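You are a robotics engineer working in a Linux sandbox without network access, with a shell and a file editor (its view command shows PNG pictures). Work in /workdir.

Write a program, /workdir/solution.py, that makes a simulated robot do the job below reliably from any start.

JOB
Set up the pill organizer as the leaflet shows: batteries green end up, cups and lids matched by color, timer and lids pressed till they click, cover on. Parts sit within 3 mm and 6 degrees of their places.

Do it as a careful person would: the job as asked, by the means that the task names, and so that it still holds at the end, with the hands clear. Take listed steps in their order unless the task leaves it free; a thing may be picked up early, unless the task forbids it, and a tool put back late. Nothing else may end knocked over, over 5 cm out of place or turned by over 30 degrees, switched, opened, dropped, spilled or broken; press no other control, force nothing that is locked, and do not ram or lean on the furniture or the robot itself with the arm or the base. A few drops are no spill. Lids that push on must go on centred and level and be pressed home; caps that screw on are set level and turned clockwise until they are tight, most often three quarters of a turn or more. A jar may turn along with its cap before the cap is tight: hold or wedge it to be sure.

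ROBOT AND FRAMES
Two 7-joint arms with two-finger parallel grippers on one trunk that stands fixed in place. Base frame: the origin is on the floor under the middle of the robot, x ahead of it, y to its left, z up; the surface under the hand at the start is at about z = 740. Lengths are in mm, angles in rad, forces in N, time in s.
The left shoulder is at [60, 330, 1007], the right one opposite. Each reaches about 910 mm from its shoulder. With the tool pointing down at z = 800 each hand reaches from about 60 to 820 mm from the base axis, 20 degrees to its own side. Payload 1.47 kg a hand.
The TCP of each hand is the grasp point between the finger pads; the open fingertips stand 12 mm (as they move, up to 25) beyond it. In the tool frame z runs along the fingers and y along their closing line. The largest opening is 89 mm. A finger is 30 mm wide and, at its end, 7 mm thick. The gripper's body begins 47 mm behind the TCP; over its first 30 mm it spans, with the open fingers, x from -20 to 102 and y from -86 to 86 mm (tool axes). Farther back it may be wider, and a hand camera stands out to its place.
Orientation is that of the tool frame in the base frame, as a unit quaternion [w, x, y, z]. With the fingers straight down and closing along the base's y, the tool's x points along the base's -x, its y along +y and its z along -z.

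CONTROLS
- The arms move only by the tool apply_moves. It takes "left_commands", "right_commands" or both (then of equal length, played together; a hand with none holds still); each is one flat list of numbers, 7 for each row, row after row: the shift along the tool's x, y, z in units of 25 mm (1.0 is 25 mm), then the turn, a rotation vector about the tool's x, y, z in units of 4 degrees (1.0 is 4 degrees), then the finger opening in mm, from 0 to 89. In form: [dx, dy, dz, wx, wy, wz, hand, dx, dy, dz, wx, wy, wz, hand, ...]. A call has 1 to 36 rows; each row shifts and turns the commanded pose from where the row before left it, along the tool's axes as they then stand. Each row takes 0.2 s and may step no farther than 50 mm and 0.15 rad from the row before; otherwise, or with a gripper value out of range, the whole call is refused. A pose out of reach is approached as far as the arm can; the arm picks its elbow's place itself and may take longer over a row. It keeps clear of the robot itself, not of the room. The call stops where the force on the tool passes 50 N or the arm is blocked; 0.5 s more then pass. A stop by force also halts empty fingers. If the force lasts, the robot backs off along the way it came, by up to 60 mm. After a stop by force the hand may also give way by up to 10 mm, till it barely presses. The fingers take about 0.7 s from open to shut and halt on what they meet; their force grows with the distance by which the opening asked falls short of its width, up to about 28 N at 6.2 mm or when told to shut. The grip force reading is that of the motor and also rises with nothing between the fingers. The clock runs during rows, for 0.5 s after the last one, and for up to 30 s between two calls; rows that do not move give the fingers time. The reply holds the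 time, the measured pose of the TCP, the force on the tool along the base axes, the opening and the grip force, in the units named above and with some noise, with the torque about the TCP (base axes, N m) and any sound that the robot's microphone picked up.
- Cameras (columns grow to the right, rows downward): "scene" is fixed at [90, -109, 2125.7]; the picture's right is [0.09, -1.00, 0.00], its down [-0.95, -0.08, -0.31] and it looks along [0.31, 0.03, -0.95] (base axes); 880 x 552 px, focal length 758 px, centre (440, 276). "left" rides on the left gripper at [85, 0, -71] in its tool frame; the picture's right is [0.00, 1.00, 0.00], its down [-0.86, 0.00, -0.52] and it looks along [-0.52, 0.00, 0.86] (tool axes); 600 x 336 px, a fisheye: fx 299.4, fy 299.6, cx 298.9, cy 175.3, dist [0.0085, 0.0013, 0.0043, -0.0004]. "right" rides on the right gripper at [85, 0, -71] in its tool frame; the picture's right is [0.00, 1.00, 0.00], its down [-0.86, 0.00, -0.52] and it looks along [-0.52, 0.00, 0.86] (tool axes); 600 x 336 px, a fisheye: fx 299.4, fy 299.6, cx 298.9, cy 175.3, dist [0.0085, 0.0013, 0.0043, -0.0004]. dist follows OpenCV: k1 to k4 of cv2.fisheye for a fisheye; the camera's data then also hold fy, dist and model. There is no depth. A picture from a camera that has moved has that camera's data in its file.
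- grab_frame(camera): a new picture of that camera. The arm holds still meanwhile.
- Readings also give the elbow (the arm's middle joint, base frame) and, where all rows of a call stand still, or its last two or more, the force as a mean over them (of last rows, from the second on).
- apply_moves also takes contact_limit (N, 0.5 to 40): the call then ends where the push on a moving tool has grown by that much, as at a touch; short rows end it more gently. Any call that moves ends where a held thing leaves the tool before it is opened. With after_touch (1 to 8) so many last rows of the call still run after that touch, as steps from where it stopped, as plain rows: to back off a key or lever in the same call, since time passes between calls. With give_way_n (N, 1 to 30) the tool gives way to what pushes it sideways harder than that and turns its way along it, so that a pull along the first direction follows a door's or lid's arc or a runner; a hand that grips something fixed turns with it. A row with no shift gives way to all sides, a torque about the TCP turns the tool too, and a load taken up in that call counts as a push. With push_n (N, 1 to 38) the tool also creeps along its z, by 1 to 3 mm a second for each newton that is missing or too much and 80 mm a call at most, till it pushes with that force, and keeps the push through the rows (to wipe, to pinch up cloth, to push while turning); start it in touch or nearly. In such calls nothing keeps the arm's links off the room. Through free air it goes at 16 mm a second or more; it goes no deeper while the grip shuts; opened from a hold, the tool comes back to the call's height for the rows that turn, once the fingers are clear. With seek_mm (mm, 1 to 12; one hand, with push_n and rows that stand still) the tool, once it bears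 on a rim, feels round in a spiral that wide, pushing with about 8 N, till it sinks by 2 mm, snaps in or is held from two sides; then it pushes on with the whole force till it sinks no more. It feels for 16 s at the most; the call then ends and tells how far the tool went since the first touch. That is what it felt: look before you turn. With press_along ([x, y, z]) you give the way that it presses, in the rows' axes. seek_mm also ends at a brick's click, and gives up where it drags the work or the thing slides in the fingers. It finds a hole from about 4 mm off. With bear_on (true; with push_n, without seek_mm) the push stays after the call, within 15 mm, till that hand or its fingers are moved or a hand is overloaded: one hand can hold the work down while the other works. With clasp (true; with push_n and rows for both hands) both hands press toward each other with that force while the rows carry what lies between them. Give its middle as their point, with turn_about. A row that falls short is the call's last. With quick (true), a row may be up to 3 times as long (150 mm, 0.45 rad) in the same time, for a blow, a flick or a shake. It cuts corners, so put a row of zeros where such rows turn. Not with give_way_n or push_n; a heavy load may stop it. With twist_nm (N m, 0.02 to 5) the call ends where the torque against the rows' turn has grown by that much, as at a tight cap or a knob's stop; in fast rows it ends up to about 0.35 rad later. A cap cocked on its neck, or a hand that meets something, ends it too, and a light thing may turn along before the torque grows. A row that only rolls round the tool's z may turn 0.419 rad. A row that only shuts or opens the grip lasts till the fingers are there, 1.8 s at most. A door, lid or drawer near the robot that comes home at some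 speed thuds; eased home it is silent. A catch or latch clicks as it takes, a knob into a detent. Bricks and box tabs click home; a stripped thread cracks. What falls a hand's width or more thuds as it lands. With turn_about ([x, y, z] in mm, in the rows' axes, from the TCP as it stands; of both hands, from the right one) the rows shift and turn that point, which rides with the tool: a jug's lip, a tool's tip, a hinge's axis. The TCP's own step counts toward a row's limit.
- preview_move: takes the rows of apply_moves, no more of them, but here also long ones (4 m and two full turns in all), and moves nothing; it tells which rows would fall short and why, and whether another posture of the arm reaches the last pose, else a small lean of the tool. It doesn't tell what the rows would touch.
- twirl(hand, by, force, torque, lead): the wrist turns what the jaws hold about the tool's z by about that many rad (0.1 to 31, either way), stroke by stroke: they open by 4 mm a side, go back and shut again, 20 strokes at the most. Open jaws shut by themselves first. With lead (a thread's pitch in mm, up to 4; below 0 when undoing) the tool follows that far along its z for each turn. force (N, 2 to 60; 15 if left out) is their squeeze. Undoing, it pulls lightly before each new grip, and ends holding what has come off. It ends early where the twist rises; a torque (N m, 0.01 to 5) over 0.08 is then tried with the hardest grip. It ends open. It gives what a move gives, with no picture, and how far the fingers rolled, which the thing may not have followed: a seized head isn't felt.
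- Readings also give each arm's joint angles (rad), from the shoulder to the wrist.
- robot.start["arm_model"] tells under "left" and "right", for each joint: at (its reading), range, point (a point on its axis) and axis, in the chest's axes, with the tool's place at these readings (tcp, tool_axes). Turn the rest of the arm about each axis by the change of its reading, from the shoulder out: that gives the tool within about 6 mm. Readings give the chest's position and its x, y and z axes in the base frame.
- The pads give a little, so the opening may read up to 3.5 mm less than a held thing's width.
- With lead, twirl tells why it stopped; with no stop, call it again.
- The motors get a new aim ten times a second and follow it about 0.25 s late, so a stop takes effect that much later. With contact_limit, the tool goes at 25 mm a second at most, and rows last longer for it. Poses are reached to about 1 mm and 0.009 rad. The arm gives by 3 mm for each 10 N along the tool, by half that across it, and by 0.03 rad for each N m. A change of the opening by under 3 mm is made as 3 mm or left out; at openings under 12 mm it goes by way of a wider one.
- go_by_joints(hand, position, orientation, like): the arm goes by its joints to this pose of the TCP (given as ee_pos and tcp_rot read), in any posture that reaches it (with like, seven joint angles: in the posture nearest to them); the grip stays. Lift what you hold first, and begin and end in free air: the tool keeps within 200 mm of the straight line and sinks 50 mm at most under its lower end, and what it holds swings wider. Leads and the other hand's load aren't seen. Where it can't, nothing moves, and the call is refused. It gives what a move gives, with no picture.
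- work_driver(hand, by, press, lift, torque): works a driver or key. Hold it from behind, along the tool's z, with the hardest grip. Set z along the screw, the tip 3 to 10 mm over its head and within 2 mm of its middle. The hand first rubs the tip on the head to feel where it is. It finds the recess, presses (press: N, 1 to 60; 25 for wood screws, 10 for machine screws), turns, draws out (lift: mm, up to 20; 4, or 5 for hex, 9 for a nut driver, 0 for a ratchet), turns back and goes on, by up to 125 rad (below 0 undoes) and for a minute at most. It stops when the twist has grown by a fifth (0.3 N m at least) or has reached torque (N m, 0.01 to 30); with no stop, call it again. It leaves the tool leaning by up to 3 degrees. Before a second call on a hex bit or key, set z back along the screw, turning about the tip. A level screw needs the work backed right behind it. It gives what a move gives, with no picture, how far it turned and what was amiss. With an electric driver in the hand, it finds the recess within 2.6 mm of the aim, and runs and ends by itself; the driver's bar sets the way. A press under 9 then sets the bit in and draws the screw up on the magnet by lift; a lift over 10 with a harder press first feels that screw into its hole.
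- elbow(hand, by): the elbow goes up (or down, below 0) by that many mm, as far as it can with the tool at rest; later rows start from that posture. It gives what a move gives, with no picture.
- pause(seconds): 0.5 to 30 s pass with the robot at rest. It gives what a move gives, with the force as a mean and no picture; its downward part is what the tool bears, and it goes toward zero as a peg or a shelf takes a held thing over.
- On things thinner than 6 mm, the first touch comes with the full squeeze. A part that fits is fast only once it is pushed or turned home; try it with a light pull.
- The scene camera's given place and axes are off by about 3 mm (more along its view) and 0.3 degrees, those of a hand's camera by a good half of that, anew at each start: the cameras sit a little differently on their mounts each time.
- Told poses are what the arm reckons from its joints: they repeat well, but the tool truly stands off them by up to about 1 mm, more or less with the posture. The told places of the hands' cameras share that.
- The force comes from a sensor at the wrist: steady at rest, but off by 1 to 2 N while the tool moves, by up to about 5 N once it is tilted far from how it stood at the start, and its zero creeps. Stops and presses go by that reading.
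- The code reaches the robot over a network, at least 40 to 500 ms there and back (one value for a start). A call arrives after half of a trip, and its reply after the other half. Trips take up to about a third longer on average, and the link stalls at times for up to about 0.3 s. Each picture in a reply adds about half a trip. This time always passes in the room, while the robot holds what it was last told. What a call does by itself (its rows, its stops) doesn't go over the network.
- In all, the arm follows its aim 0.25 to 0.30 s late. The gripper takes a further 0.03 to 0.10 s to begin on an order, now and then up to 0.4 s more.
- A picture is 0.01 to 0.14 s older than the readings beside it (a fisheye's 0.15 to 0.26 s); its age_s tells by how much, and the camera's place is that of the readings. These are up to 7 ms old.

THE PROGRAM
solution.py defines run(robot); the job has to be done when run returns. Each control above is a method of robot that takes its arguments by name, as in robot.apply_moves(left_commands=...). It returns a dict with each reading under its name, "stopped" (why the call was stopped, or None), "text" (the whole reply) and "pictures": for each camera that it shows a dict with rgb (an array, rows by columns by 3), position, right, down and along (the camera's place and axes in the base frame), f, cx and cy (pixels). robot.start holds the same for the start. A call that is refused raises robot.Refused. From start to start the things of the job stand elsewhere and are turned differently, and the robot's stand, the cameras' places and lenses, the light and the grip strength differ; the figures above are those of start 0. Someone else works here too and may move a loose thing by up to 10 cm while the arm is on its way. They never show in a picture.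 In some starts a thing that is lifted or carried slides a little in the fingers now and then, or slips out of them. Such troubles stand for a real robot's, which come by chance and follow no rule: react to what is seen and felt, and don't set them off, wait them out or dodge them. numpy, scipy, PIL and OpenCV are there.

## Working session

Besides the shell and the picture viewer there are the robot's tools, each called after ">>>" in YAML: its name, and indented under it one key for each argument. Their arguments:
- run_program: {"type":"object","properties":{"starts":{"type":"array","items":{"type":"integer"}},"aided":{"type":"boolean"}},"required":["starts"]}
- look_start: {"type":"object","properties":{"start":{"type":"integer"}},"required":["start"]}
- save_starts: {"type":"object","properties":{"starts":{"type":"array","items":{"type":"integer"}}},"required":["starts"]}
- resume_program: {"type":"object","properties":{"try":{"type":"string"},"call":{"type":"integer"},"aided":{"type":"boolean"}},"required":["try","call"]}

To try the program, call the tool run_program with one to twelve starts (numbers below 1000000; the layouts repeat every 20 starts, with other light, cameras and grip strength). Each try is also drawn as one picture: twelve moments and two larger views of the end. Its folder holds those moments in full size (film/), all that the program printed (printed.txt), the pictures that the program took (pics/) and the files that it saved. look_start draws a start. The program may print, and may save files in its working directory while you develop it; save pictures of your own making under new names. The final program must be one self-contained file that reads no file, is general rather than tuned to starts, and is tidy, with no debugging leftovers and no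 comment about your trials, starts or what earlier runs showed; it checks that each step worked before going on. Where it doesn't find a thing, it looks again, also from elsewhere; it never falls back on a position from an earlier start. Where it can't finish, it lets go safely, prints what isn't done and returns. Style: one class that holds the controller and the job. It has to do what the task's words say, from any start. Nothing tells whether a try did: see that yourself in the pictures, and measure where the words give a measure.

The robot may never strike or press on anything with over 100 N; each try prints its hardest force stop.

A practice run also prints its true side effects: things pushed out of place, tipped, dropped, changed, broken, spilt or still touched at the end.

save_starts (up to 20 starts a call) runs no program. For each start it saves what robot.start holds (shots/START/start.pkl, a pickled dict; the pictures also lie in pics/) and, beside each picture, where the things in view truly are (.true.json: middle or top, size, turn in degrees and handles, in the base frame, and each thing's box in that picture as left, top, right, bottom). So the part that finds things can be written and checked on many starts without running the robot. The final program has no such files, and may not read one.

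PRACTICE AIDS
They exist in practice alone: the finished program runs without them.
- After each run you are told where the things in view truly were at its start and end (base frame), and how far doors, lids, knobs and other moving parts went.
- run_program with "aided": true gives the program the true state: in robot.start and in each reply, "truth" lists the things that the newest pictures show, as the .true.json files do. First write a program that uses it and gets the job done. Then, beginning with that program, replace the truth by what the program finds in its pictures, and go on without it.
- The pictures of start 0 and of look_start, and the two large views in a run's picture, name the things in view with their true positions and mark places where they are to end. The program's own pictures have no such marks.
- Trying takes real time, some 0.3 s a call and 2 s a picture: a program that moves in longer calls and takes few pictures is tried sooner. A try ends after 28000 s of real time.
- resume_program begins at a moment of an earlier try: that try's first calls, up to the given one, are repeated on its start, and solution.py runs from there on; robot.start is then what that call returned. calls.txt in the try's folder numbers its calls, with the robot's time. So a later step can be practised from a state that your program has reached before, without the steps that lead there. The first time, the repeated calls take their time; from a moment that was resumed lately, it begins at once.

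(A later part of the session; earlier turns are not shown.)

```bash
cd /workdir && sed -n 260,641p src/e_job.py
```

```text
            if cost < best[0]:
                best = (cost, hand, pose, opening, held)
        if len(best) == 1:
            raise RuntimeError("no hand can get at it")
        return best[1:]

    def plan_put_down(self, hand):
        """The pose in which to let go of the held part, on a free spot of the table and as upright as can be."""
        held, columns = self.held[hand], self.columns()
        costs, heights = ways_down(held)
        tilt, height = ALL_TILTS[costs.argmin()], heights[costs.argmin()]
        spots = level_grid(np.arange(360, 720, 15.0), np.arange(-500, 500, 15.0), TABLE).reshape(-1, 3)
        room = np.min([beside_columns(spots, columns).min(1)] + [outside(faces, spots) for faces in self.barriers], 0)
        room -= KINDS[held.kind].radius
        costs = (np.maximum(55 - room, 0) / 15) ** 2 + np.linalg.norm(spots - self.poses[hand][:3], axis=1) / 150
        costs += self.random.uniform(0, 0.5, len(costs))
        best = (np.inf, None)
        for number in np.argsort(costs):
            if costs[number] < best[0] and room[number] > 4:
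                middle = spots[number] + UP * (height + axes_of(np.array([0, 0, 0, 0, tilt]))[2] @ held.p)
                cost, pose = self.stance(hand, held, middle, tilt, held.width + 14, columns)
                best = min(best, (cost + costs[number], pose), key=lambda option: option[0])
        if best[1] is None:
            raise RuntimeError("there is no room to put it down")
        return best[1]

    # ------------------------------------------------------------------ looking round

    def park(self, hand):
        if np.linalg.norm(self.poses[hand][:3] - PARKS[hand][:3]) > 10:
            self.travel(hand, PARKS[hand])
            self.raise_elbow(hand)

    def call_on(self, hand):
        """Sends the other hand out of the way, and straightens this arm if its elbow has wandered."""
        self.park(HANDS[hand == "left"])
        if abs(self.read(hand, "joint angles")[2]) > 0.9:
            self.travel(hand, HOMES[hand])
            self.straighten_arm(hand)
        self.raise_elbow(hand)

    def overview(self, hand, attempt):
        """Pictures of a hand's side of the table; each attempt takes them from other places."""
        aside = min(attempt, 1) * np.array([45 * np.cos(2.4 * attempt) - 25, 25 * np.sin(2.4 * attempt), 0])
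        aside[1] += 0 if self.base is None else np.clip(self.base.p[1] + 65, -70, 70)
        self.openings[hand] = NARROW
        views = []
        for pose in OVERVIEWS[hand]:
            self.move(hand, shifted(np.array(pose, float), aside))
            views.append(self.look(hand))
        self.move(hand, PARKS[hand])
        self.raise_elbow(hand)
        return views

    def calibrate(self, hand):
        """Finds how the camera truly sits on the hand from pictures of the base at three yaws."""
        bearing = self.bearing(hand, self.base.p)
        distance = min(np.linalg.norm((self.base.p - self.shoulders[hand])[:2]) - 20, 640)
        place = self.shoulders[hand][:2] + distance * np.array([np.cos(bearing), np.sin(bearing)])
        views = []
        for yaw, tilt, z in ((-1.6, 0, CRUISE), (0, 0.5, CRUISE + 60), (1.6, 0, CRUISE)):
            self.travel(hand, np.array([*place, z, bearing + yaw, tilt]))
            views.append(self.look(hand))
        base = fit(views, self.base, (5, 5, 0, 0, 0, 0.05, 2, 2, 2, 0.008, 0.008, 0.008), reaches=(10, 6, 3, 2.5))
        self.park(hand)
        if base.score > 0.6:
            self.corrections[hand] = base.correction
        return views

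    def prepare(self):
        """Sorts the arms, finds the base, the leaflet and the wall, calibrates, and finds the parts."""
        for hand in HANDS:
            self.move(hand, np.array([*HOMES[hand][:3], *self.poses[hand][3:]]))
            self.straighten_arm(hand)
        for attempt in range(ATTEMPTS):
            views = {hand: self.overview(hand, attempt) for hand in HANDS[::-1]}
            both = views["left"] + views["right"]
            base = find_base(both, self.seated)
            if base.score > 0.4:
                break
        else:
            raise RuntimeError("the base is not to be seen")
        self.base, self.barriers = base, [find_leaflet(both, base), find_wall(both, base)]
        self.clutter = np.array([[*base.p[:2], 900.0, 0.0, TABLE + KINDS["cover"].height]])
        for hand in HANDS[::-1]:
            views[hand] += self.calibrate(hand)
        self.take_stock([remounted(view, self.corrections[hand]) for hand in HANDS for view in views[hand]])

    def survey(self, attempt):
        views = []
        for hand in HANDS:
            self.call_on(hand)
            self.travel(hand, HOMES[hand])
            views += self.overview(hand, attempt)
        return views

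    def take_stock(self, views, but=None):
        """Notes where the base, the parts that are still needed, but for one step's, and other things stand."""
        base = find_base(views, self.seated)
        if base.score < 0.4:
            raise RuntimeError("the base is not to be seen")
        parts = find_parts(views, self.barriers, base)
        self.base, self.loose = base, []
        for kind in KINDS:
            alike = [part for part in parts if part.kind == kind]
            needed = [step[1] for step in STEPS if step[0] == kind and step not in [*self.seated, but]]
            self.loose += match_days(views, alike, needed) if kind in BY_DAY else alike[:len(needed)]
        self.clutter = find_clutter(views, [base, *self.loose])

    def look_round(self, place):
        """Close pictures of a place from four sides."""
        hand = min(HANDS, key=lambda hand: np.linalg.norm(place - self.shoulders[hand]))
        self.call_on(hand)
        self.openings[hand] = NARROW
        yaws = self.bearing(hand, place) + YAWS[::2, None] + self.random.uniform(-0.15, 0.15)
        poses = holding_at(SimpleNamespace(p=np.array([20, 0, 110.0])), place, yaws, TILTS[::2]).reshape(-1, 5)
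        poses[:, 2] = np.maximum(poses[:, 2], CRUISE - 30)
        cost = self.strain(hand, poses) + crowding(clearance(poses, hand_points(NARROW), self.columns(), self.barriers), 20)
        sights = unit(poses[:, :3] + axes_of(poses) @ self.mounts[hand].p - place)
        chosen = [np.argmax(40 * sights[:, 2] - cost)]
        while len(chosen) < 4:
            chosen.append(np.argmax(15 * np.linalg.norm(sights[:, None] - sights[chosen], axis=2).min(1) - cost))
        views = []
        for pose in sorted(poses[chosen], key=lambda pose: pose[3]):
            self.travel(hand, pose)
            views.append(self.look(hand))
        return views

    def hunt(self, model, views):
        """Finds a part wherever and however it lies, first from afar and then in close views, which it gives too."""
        others, known = self.loose, [self.base, *self.loose]
        for rough in find_strays(views, model, known, self.barriers, self.random)[:2]:
            self.loose, place = [rough, *others], rough.p + rough.R @ mark_of(rough)[1] * (rough.kind == "cover")
            close = self.look_round(place)
            for part in find_strays(close, model, known, self.barriers, self.random, place):
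                if merit(part) > 0.45:
                    part = stood_up(part) if stands(part) else part
                    self.loose, self.clutter = [part, *others], find_clutter(views, [part, *known])
                    return part, close
        raise RuntimeError("it is not to be seen")

    # ------------------------------------------------------------------ picking and placing

    def pick(self, hand, part, pose):
        """Takes an upright part off the table, looking again from just above it and from round it."""
        held, freedom = grip_on(part, pose[4]), (5, 5, 0, 0, 0, 0.2 * (part.kind == "timer"))
        self.call_on(hand)
        self.openings[hand] = held.width + 16
        self.travel(hand, shifted(pose, UP * HOVER))
        views = [self.look(hand)]
        seen = fit(views, part, freedom, [self.base], (12, 6, 3))
        if seen.score < 0.4 or apart(seen, part) > 7:
            raise RuntimeError("it is not where it was")
        pose = holding_at(held, seen.p, *pose[3:])
        self.move(hand, shifted(pose, UP * (HOVER - 10)))
        if self.lower(hand, pose, 4.5) > 2.5:
            raise RuntimeError("the fingers met something on their way down")
        views.append(self.look(hand))
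        closer = fit(views[1:], seen, freedom, [self.base], (12, 6, 3))
        if closer.score > 0.5 and apart(closer, seen) > 4:
            raise RuntimeError("it is not between the fingers")
        seen, tool = fit(views, seen, (2, 2, 0.5, *freedom[3:]), [self.base], (5, 3, 2.5)), views[1].tool
        self.grasp(hand, part, changed(held, p=(seen.p - tool.p) @ tool.R * [1, 0, 1], R=tool.R.T @ seen.R))
        self.move(hand, shifted(pose, UP * 15), step=6)
        self.gauge(hand, self.look(hand), (1, 1, 0))

    def grasp(self, hand, part, held):
        opening = self.openings[hand]
        self.set_fingers(hand, SHUT)
        if abs(self.read(hand, "gripper_width") + 1 - held.width) > 4.5:
            self.set_fingers(hand, opening)
            raise RuntimeError("the fingers did not close on it")
        self.held[hand], self.loose = held, [other for other in self.loose if other is not part]

    def gauge(self, hand, view, freedom=(0.25, 0.5, 1.2)):
        """Measures how the part lies in the fingers, where it may have slid up or down, and gives it as it stands."""
        held, tool, frame = self.held[hand], view.tool, axes_of(self.poses[hand] * [1, 1, 1, 1, 0])
        if self.read(hand, "gripper_width") < held.width - 6:
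            self.lose_load(hand)
        options = []
        for slide in (0, -4, 4, -8, 8, -12, 12):
            part = changed(held, p=tool.p + tool.R @ held.p + UP * slide, R=tool.R @ held.R)
            part = fit([view], part, (*freedom, 0, 0, 0.1 * (part.kind == "timer")), [self.base], (6, 3, 2.5), frame)
            options.append((part.score - (0.12 + abs(slide) / 200 if slide else 0), part))
            if part.score > 0.7 and not slide:
                break
        part = max(options, key=lambda option: option[0])[1]
        self.held[hand] = changed(part, p=(part.p - tool.p) @ tool.R, R=tool.R.T @ part.R)
        return part

    def sight(self, hand, step):
        """Holds the part beside its seat, measures both, and gives the pose that seats it."""
        held, tilt = self.held[hand], self.poses[hand][4]
        cost, pose = self.seat_stance(hand, held, step, tilt)
        if not np.isfinite(cost):
            raise RuntimeError("the hand cannot get at its place")
        back = forward_of(pose) * (0 if held.kind == "cover" else -35)
        heights = np.array([shifted(pose, back + UP * z) for z in np.arange(KINDS[held.kind].entry + 14, 150, 4)])
        gaps = clearance(heights, self.outer_points(hand), self.columns(), self.barriers)
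        self.travel(hand, heights[np.argmax(gaps >= min(gaps.max(), 14))])
        view = self.look(hand)
        base = fit([view], self.base, (3, 3, 1.5, 0, 0, 0.03), [self.gauge(hand, view)], (8, 4, 2.5, 2.5))
        if base.score < 0.5:
            raise RuntimeError("the base is not where it was")
        self.base = changed(base, p=np.array([*base.p[:2], self.base.p[2]]))
        return holding_at(self.held[hand], self.seat_of(step, base), pose[3], tilt)

    def seat(self, hand, goal, beyond):
        """Lowers the held part to a pose, and tries round it if it meets a rim; tells whether it got there."""
        gap = self.lower(hand, goal, 2.0, beyond=beyond)
        if abs(gap) > SEATED_WITHIN:
            before = self.held[hand].p
            self.gauge(hand, self.look(hand))
            slide = axes_of(goal)[2] @ (before - self.held[hand].p)
            if abs(slide) > 2:
                goal, gap = shifted(goal, UP * slide), gap - slide
        if gap > SEATED_WITHIN and self.held[hand].kind == "timer":
            self.wiggle_down(hand)
            return self.poses[hand][2] - goal[2] < 5.5
        for attempt in range(6):
            if gap > SEATED_WITHIN:
                aim = shifted(goal, turned(UP * 2.4 * attempt) @ forward_of(goal) * -(0.9 + 0.15 * attempt))
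                self.move(hand, shifted(aim, UP * (gap + 4)))
                gap = self.lower(hand, aim, 1.5, beyond=min(beyond, 5))
        return gap <= SEATED_WITHIN

    def press(self, hand, force):
        """Presses straight down with a force, unless there has been a click already."""
        if not self.clicked:
            self.lower(hand, self.poses[hand], 1.5, force, beyond=0.7 * force + 5)

    def place(self, hand, step):
        """Sets the held part in its seat, presses it home if it clicks, and lets go."""
        fall = self.free_fall(step)
        for _ in range(3):
            goal = self.sight(hand, step)
            self.travel(hand, shifted(goal, UP * (KINDS[step[0]].entry + 6 - fall)))
            if self.seat(hand, goal, 0 if fall else 12):
                break
        else:
            raise RuntimeError("it does not go into its place")
        for force in (20, 30) if step[0] in CLICKING else ():
            self.press(hand, force)
        self.let_go(hand, 8)
        self.inspect(hand, step)
        if step[0] in CLICKING and not self.clicked:
            raise RuntimeError("it did not click")
        self.note_done(step)

    def let_go(self, hand, room):
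        self.held[hand] = None
        self.set_fingers(hand, self.read(hand, "gripper_width") + room)
        self.move(hand, shifted(self.poses[hand], UP * HOVER))

    def inspect(self, hand, step):
        """Checks in a picture that a part is in its place."""
        view = self.look(hand)
        base = fit([view], make_base(self.base.p, self.base.R, [*self.seated, step]), (2, 2, 1.5, 0, 0, 0.02),
                   reaches=(6, 3))
        part = part_in_seat(base, step)
        seen = fit([view], part, (2, 2, 0), [make_base(base.p, base.R, self.seated)], (6, 3))
        if seen.score < 0.35 or apart(seen, part) > 2.4:
            raise RuntimeError("it does not sit right")

    def note_done(self, step):
        self.seated.append(step)
        self.base, self.clicked = make_base(self.base.p, self.base.R, self.seated), False

    def fit_part(self, step):
        part = next((part for part in self.loose if suits(part, step)), None)
        if part is None:
            raise RuntimeError("it is not to be seen")
        hand, pose = self.plan_grasp(part, step) if stands(part) else (None, None)
        if hand is None:
            self.rescue(part)
            raise RuntimeError("it had to be stood on a free spot first")
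        self.pick(hand, part, pose)
        self.place(hand, step)

    # ------------------------------------------------------------------ when something has gone wrong

    def rescue(self, part):
        """Takes a part as it lies and puts it down on a free spot, upright if one grip allows that."""
        hand, pose, opening, held = self.plan_rescue(part)
        self.call_on(hand)
        self.openings[hand] = opening
        self.travel(hand, shifted(pose, UP * (HOVER + 10)))
        if self.lower(hand, pose, 3.0) > 4:
            raise RuntimeError("the fingers met something on their way down")
        self.grasp(hand, part, held)
        self.move(hand, shifted(self.poses[hand], UP * 25), step=6)
        self.put_down(hand)

    def put_down(self, hand):
        pose = self.plan_put_down(hand)
        self.travel(hand, shifted(pose, UP * 20))
        self.lower(hand, pose, 2.0, beyond=10)
        self.let_go(hand, 14)

    def press_in_seat(self, part):
        """Presses a part home with the shut fingertips, keeping off the timer's dot."""
        top, options = part.p + part.R @ [-2.5 * (part.kind == "timer"), 0, part.pieces[0, 5]], []
        yaws = np.arctan2(part.R[1, 0], part.R[0, 0]) + np.arange(0.5, 2, 1 if part.kind == "timer" else 0.1) * np.pi
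        columns = self.columns(part)
        for hand, yaw, tilt in itertools.product(HANDS, yaws, TILTS[4::2]):
            pose = holding_at(SimpleNamespace(p=tips_at(SHUT, tilt)), top, np.unwrap([self.bearing(hand, top), yaw])[1], tilt)
            gap = clearance(pose[None], hand_points(SHUT), columns, self.barriers)[0]
            options.append((self.strain(hand, pose) + crowding(gap) + (tilt / 0.2) ** 2, hand, pose))
        _, hand, pose = min(options, key=lambda option: option[0])
        self.call_on(hand)
        self.openings[hand] = SHUT
        self.travel(hand, shifted(pose, UP * 15))
        self.lower(hand, pose, 2.0, beyond=8)
        self.press(hand, 32)
        self.move(hand, shifted(self.poses[hand], UP * HOVER))

    def clear_hands(self):
        """Puts down what a hand still holds and raises both hands."""
        for hand in HANDS:
            self.sync(hand)
            if self.held[hand] is not None:
                self.put_down(hand)
            self.move(hand, shifted(self.poses[hand], UP * max(CRUISE - self.poses[hand][2], 0)))

    def recover(self, step, attempt):
        """Looks over the table again and finds the step's part, which may have fallen, even into its seat.

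        A cup or lid always gets a close look, since from afar it seems the same either way up.
        """
        self.clear_hands()
        views, model = self.survey(attempt), make_part(*step, np.zeros(3))
        self.take_stock(views, step if step[0] in BY_DAY else None)
        seats = [other for other in STEPS if other not in self.seated and suits(model, other)]
        if sum(suits(part, step) for part in self.loose) == len(seats):
            return
        part, close = self.hunt(model, views)
        for seat in seats:
            if is_in_seat(close, part, self.base, seat):
                if part.kind in CLICKING and not self.clicked:
                    self.press_in_seat(part)
                if part.kind not in CLICKING or self.clicked:
                    self.loose = self.loose[1:]
                    self.note_done(seat)

    # ------------------------------------------------------------------ the whole job

    def assemble(self):
        """Does the steps in their order; gives up at one that goes wrong again and again."""
        for step in STEPS:
            for attempt in range(ATTEMPTS):
                try:
                    if attempt:
                        self.recover(step, attempt - 1)
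                    if step not in self.seated:
                        self.fit_part(step)
                    break
                except (RuntimeError, self.robot.Refused) as trouble:
                    print(f"{name_of(*step)}: {trouble}")
            else:
                return

    def run(self):
        try:
            self.prepare()
            self.assemble()
            self.clear_hands()
            for hand in HANDS:
                self.park(hand)
        except (RuntimeError, self.robot.Refused) as trouble:
            print(f"Stopped: {trouble}")
        for hand in HANDS:
            if self.held[hand] is not None:
                self.held[hand] = None
                self.lower(hand, self.poses[hand], 4.5, beyond=self.poses[hand][2] - TABLE)
                self.set_fingers(hand, self.read(hand, "gripper_width") + 14)
                self.follow(hand, between(self.poses[hand], shifted(self.poses[hand], UP * HOVER)))
        undone = [name_of(*step) for step in STEPS if step not in self.seated]
        print(f"Not done: {', '.join(undone)}" if undone else "The organizer is set up.")


def run(robot):
    OrganizerJob(robot).run()
```

```bash
cd /workdir && cat harness.py x_drop.py summ.py rec.py dv.py
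```

```text
# ======================= development harness (not part of the final program)
import pickle as _pk, time as _tm, functools as _ft, traceback as _tb
np.set_printoptions(suppress=True, linewidth=200, precision=2)
_LOG = None; _DEPTH = [0]; _NP = [0]; _T = [0.0]; _NC = [0]
def log(*a):
    if _LOG is not None: print('%6.1f #%d' % (_T[0], _NC[0]), ' ' * _DEPTH[0], *a, file=_LOG, flush=True)
class _Rec:
    def __init__(s, r): s._r = r; s.start = r.start; s.Refused = r.Refused; s.f = open('record.pkl', 'wb'); _pk.dump(('start', {}, dict(r.start)), s.f)
    def __getattr__(s, name):
        def call(**k):
            try: out = getattr(s._r, name)(**k)
            except s.Refused as e:
                log('REFUSED', name, e); raise
            _NC[0] += 1
            _pk.dump((name, k, dict(out)), s.f); s.f.flush()
            if name == 'grab_frame':
                _NP[0] += 1; log('pic', _NP[0], k['camera'])
            else:
                _T[0] = out['time_s']
                h = k.get('hand') or ('left' if 'left_commands' in k else 'right')
                extra = [l for l in out['text'].split('\n') if l and not l.startswith(('left_', 'right_', 'chest', 'time', 'left joints allow', 'right joints allow'))]
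                log('.', name[:5], h[0], len(k.get(h + '_commands', [])) // 7, {a: b for a, b in k.items() if a in ('contact_limit', 'push_n', 'seek_mm')} or '', out[h + '_ee_pos'], 'w', out[h + '_gripper_width'], 'F', out[h + '_ft_force'], 'j', np.round(out[h + '_joint angles'], 1), [e[:70] for e in extra] or '')
            return out
        return call
def _short(x):
    if isinstance(x, SimpleNamespace) and hasattr(x, 'kind'):
        lean = np.degrees(np.arccos(np.clip(x.R[2, 2], -1, 1)))
        return '%s%s%s l%.1f' % (x.kind, getattr(x, 'day', '') if getattr(x, 'day', None) is not None else '', x.p, lean) + (' s%.2f/%d' % (x.score, x.count) if hasattr(x, 'score') else '')
    if isinstance(x, SimpleNamespace): return 'view'
    if isinstance(x, np.ndarray): return str(x) if x.size < 8 else 'arr%s' % (x.shape,)
    if isinstance(x, (list, tuple)): return '(' + ', '.join(_short(y) for y in x[:6]) + ')'
    if isinstance(x, (float, np.floating)): return '%.2f' % x
    return str(x)
def _wrap(name):
    f = getattr(OrganizerJob, name)
    @_ft.wraps(f)
    def g(self, *a, **k):
        log('>', name, _short(a)); _DEPTH[0] += 1
        try: out = f(self, *a, **k)
        except Exception as e:
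            _DEPTH[0] -= 1; log('! ', name, repr(e)); raise
        _DEPTH[0] -= 1
        if out is not None and name not in ('calibrate',): log('<', name, _short(out))
        if name == 'calibrate': log('correction', self.corrections[a[0]][:3], np.degrees(self.corrections[a[0]][3:]))
        if name == 'gauge': log('held', _short(self.held[a[0]]))
        if name == 'take_stock':
            log('base', _short(self.base), 'clutter', len(self.clutter))
            for p in self.loose: log('  ', _short(p))
        return out
    setattr(OrganizerJob, name, g)
for _n in 'prepare survey take_stock calibrate plan_grasp pick gauge sight place seat lower feel let_go inspect clear_hands fit_part straighten_arm recover hunt look_round plan_rescue plan_put_down rescue put_down press_in_seat press'.split() + globals().get('MORE', []):
    if hasattr(OrganizerJob, _n): _wrap(_n)
_fit = fit
def fit(views, body, freedom, *a, **k):
    out = _fit(views, body, freedom, *a, **k)
    if len(views) <= 3 and not _QUIET[0]: log('fit', _short(out), 'd', out.p - body.p)
    return out
_QUIET = [False]
_find_parts = find_parts
def find_parts(*a, **k):
    _QUIET[0] = True
    try: return _find_parts(*a, **k)
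    finally: _QUIET[0] = False
_find_strays = find_strays
def find_strays(*a, **k):
    _QUIET[0] = True
    try: out = _find_strays(*a, **k)
    finally: _QUIET[0] = False
    for o in out[:2]: log('pose', '[%d]' % len(a[0]), _short(o), 'axis', o.R[:, 2], 'top %.2f' % (shows_top(a[0], o, a[2]) if o.kind in ('cup', 'lid', 'timer') else 0))
    return out
_is_in_seat = is_in_seat
def is_in_seat(*a):
    out = _is_in_seat(*a); log('in_seat', out); return out
def run(robot):
    global _LOG
    _LOG = open('log.txt', 'w'); t = _tm.time()
    try: globals().get('DEV', lambda r: OrganizerJob(r).run())(_Rec(robot))
    except Exception:
        log(_tb.format_exc()); print(_tb.format_exc()[-600:])
    print('sim %.0f s real %.0f s pics %d' % (_T[0], _tm.time() - t, _NP[0]))

def restore(robot, name):
    st = _pk.load(open('/workdir/snaps/%s.pkl' % name, 'rb')); live = robot.start
    robot.start = st.pop('start'); job = OrganizerJob(robot); vars(job).update(st)
    if 'left_ee_pos' in live: job.state = live
    for hand in HANDS: job.sync(hand)
    _NC[0] = int(name.split('_')[-1])
    return job

def bare(robot, run):
    live = robot.start; robot.start = _pk.load(open('/workdir/runs/%s/record.pkl' % run, 'rb'))[2]
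    job = OrganizerJob(robot); job.state = live
    for hand in HANDS: job.sync(hand)
    return job
def DEV(robot):
    global STEPS
    job = OrganizerJob(robot); rnd = np.random.default_rng(int(abs(robot.start['right_ee_pos'][0] * 977 + robot.start['left_ee_pos'][1] * 131)) + SEED)
    job.prepare(); every = list(STEPS); d = int(rnd.integers(7)); e = (d + 1) % 7
    plan = rnd.choice(PLANS)
    if plan == 'A': todo = drops = every[:3]
    elif plan == 'B': todo = [('cup', e), ('cup', d), ('lid', d)]; drops = todo[1:] + todo[:1]
    elif plan == 'L': todo = [('cup', e), ('cup', d), ('lid', d), ('lid', e)]; drops = todo[2:]
    else: todo = [('cup', e), ('cup', d), ('cup', (d + 3) % 7), ('cover', 0)]; drops = todo[3:] * 2
    drops = list(drops); place = job.place; print('plan', plan)
    def dropping(hand, step):
        if step not in drops: return place(hand, step)
        drops.remove(step); held = job.held[hand]; start = job.poses[hand]
        _, pose = job.seat_stance(hand, held, step, start[4]); share = rnd.uniform(0.35, 1.0)
        goal = start + share * (pose - start); goal[:2] += rnd.normal(0, 6, 2)
        lean = rnd.choice(LEANS) * (0.2 if step[0] == 'cover' else 1); goal[4] = min(goal[4] + lean, 1.1)
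        job.openings[hand] = 0.0
        for z in np.arange(pose[2] + 10, 950, 4):
            goal[2] = z
            if clearance(goal[None], np.vstack([hand_points(held.width + 25), load_points(held)]), job.columns(), job.barriers)[0] > 22: break
        job.travel(hand, goal); job.held[hand] = None; job.set_fingers(hand, held.width + 25); job.held[hand] = held
        log('DROP', step, goal); job.lose_load(hand)
    job.place = dropping
    for step in todo:
        for attempt in range(6):
            try:
                if attempt: job.recover(step, attempt - 1)
                if step not in job.seated: job.fit_part(step)
                print(step, 'done after', attempt); break
            except (RuntimeError, robot.Refused) as trouble: log('TROUBLE', trouble)
        else:
            print(step, 'FAILED'); break
SEED = 0; PLANS = list('AABBLLC'); LEANS = [0, 0.5, 0.8, 1.1]
import re,sys,numpy as np
num=lambda s:np.array(re.findall(r'-?\d+\.?\d*',s),float)
f1=lambda a:','.join('%.1f'%v for v in a)
for run in sys.argv[1:]:
    txt=open(f'runs/{run}/log.txt').read(); print('==',run); out=[]; g=None; ins=False
    for l in txt.split('\n'):
        m=re.match(r'\s*(\S+) #(\d+)\s+(.*)',l)
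        if not m: continue
        c,s=m[2],m[3]
        if s.startswith(('> fit_part','> recover')):
            print(' '.join(out)); out=['#'+c,('R ' if 'recover' in s else '')+re.sub(r'.*\(\((\w{3})\w*, (\d).*',r'\1\2',s)]; g=None; ins=False
        elif s.startswith('< plan_grasp') and 'None' not in s: out+=[s[14],'t%.0f'%np.degrees(num(s)[4])]
        elif s.startswith('held'): m=re.search(r'\[(.*?)\] l\S+ s(\S+)/',s); out+=['h'+f1(num(m[1]))+'/'+m[2][1:]]
        elif s.startswith('> seat'): g=num(s); g=g[:5]; out+=['y%.0f'%np.degrees(g[3])]
        elif s.startswith('< seat'): out+=[] if 'True' in s else ['NOT']
        elif s.startswith('> let_go'): g=None
        elif s.startswith('> inspect'): ins=True
        elif ins and s.startswith('fit') and 'base' not in s: m=re.search(r' s(\S+)/\d+ d \[(.*?)\]',s); out+=['I%s/%.1f'%(m[1][1:],np.hypot(*num(m[2])[:2]))]; ins=False
        elif s.startswith('. apply') and g is not None and '{' in s:
            m=re.search(r"\{'(\w+)': ([\d.]+).*?\} \[(.*?)\]",s); d=num(m[3])-g[:3]; cs,sn=np.cos(g[3]),np.sin(g[3])
            out+=[('S' if m[1]=='push_n' else 'L')+m[2].split('.')[0]+'('+f1([cs*d[0]+sn*d[1],sn*d[0]-cs*d[1],d[2]])+')'+('*' if 'heard' in s else '')]
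        elif s.startswith('pose'): out+=['|'+re.sub(r'\s+',' ',s.split(']',1)[1])]
        elif s.startswith(('< plan_rescue','< plan_put_down','> press_in_seat')): out+=[re.sub(r'\s+',' ',s[2:90])]
        elif re.match(r'!\s+(fit_part|recover)',s): out+=['!!'+s.split('Error(')[-1][:70]]
    print(' '.join(out))
from dv import *
import re
def records(run):
    out=[]
    with open(f'runs/{run}/record.pkl','rb') as f:
        while True:
            try: out.append(pickle.load(f))
            except EOFError: return out
class Rec:
    def __init__(s,run,corr=None):
        s.r=records(run); s.start=s.r[0][2]; s.mount={h:mount_of(s.start,h) for h in HANDS}
        s.log=open(f'runs/{run}/log.txt').read(); s.corr=corr or {h:np.zeros(6) for h in HANDS}
        if corr is None:
            for h,a,b in re.findall(r'calibrate \((\w+)\).*?correction \[(.*?)\] \[(.*?)\]',s.log,re.S):
                s.corr[h]=np.r_[np.array(a.split(),float),np.radians(np.array(b.split(),float))]
        s.pics=[i for i,x in enumerate(s.r) if x[0]=='grab_frame']
    def view(s,i):
        h=s.r[i][1]['camera']; st=[x[2] for x in s.r[:i] if x[0]!='grab_frame'][-1]; pic=s.r[i][2]['pictures'][h]
        v=make_view(pic,st[h+'_ee_pos'],st[h+'_gripper_width'],s.mount[h],s.corr[h]); v.rgb=pic['rgb']; v.hand=h; v.call=i; return v
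    def recal(s):
        """corrections for the new make_view"""
        num=lambda t:np.array(re.findall(r'-?\d+\.?\d*',t),float)
        for h,blk in re.findall(r'> calibrate \((\w+)\)(.*?)correction',s.log,re.S):
            s.corr[h]=np.zeros(6); vs=[s.view(int(c)) for c in re.findall(r'#(\d+)\s+pic',blk)]
            p=num(re.search(r'fit base\[(.*?)\]',blk)[1])
            b=max((fit(vs,make_base(p,turned(UP*np.radians(y)),[]),(5,5,0,0,0,0.05,2,2,2,.008,.008,.008),reaches=(10,6,3,2.5)) for y in (173,179)),key=lambda b:b.score)
            s.corr[h]=b.correction; s.base=b
        return s
import pickle, numpy as np, cv2, json, glob, time
from sol import *
import sol
np.set_printoptions(suppress=True,linewidth=200,precision=2)
def qm(q): return Rotation.from_quat([q[1],q[2],q[3],q[0]]).as_matrix()
def mount_of(start,h):
    R=qm(start[h+'_tcp_rot']); pic=start['pictures'][h]
    return SimpleNamespace(p=(np.array(pic['position'])-start[h+'_ee_pos'])@R,R=R.T@camera_axes(pic))
def loadv(f,s,h,w,corr=np.zeros(6)):
    d=pickle.load(open(f,'rb')); v=make_view(d,mount_of(pickle.load(open(f'shots/{s}/start.pkl','rb')),h),corr,w); v.rgb=d['rgb']; return v
def draw(v,bodies,others=(),sc=2,crop=None,gamma=0.7):
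    im=(255*(v.rgb[:,:,::-1]/255.)**gamma).astype(np.uint8)
    im[~v.usable]=im[~v.usable]//2+np.array([60,0,0],np.uint8)
    im=cv2.resize(im,None,fx=sc,fy=sc,interpolation=cv2.INTER_CUBIC)
    for b in bodies:
        e=outline(v,b,[o for o in others if o is not b])
        if not len(e.points): continue
        px=project(v,b.p+e.points@b.R.T); off,st=find_edges(v,px,e,3.3)
        for u,o,s in zip(px,off,st):
            cv2.circle(im,(int(round((u[0]+.5)*sc-.5)),int(round((u[1]+.5)*sc-.5))),1 if sc>1.5 else 0,(0,255,0) if abs(o)<1.3 and s>0.045 else (255,0,255),-1)
    if crop is not None:
        c,h=crop; u=project(v,np.array(c,float))*sc; im=cv2.getRectSubPix(im,(int(2*h*sc),int(2*h*sc)),(float(u[0]),float(u[1])))
    return im
def montage(ims,cols,out='v/a.png'):
    h=max(i.shape[0] for i in ims); w=max(i.shape[1] for i in ims)
    ims=[cv2.copyMakeBorder(i,0,h-i.shape[0],0,w-i.shape[1],0) for i in ims]
    while len(ims)%cols: ims.append(ims[0]*0)
    cv2.imwrite(out,np.vstack([np.hstack(ims[i:i+cols]) for i in range(0,len(ims),cols)]))
```

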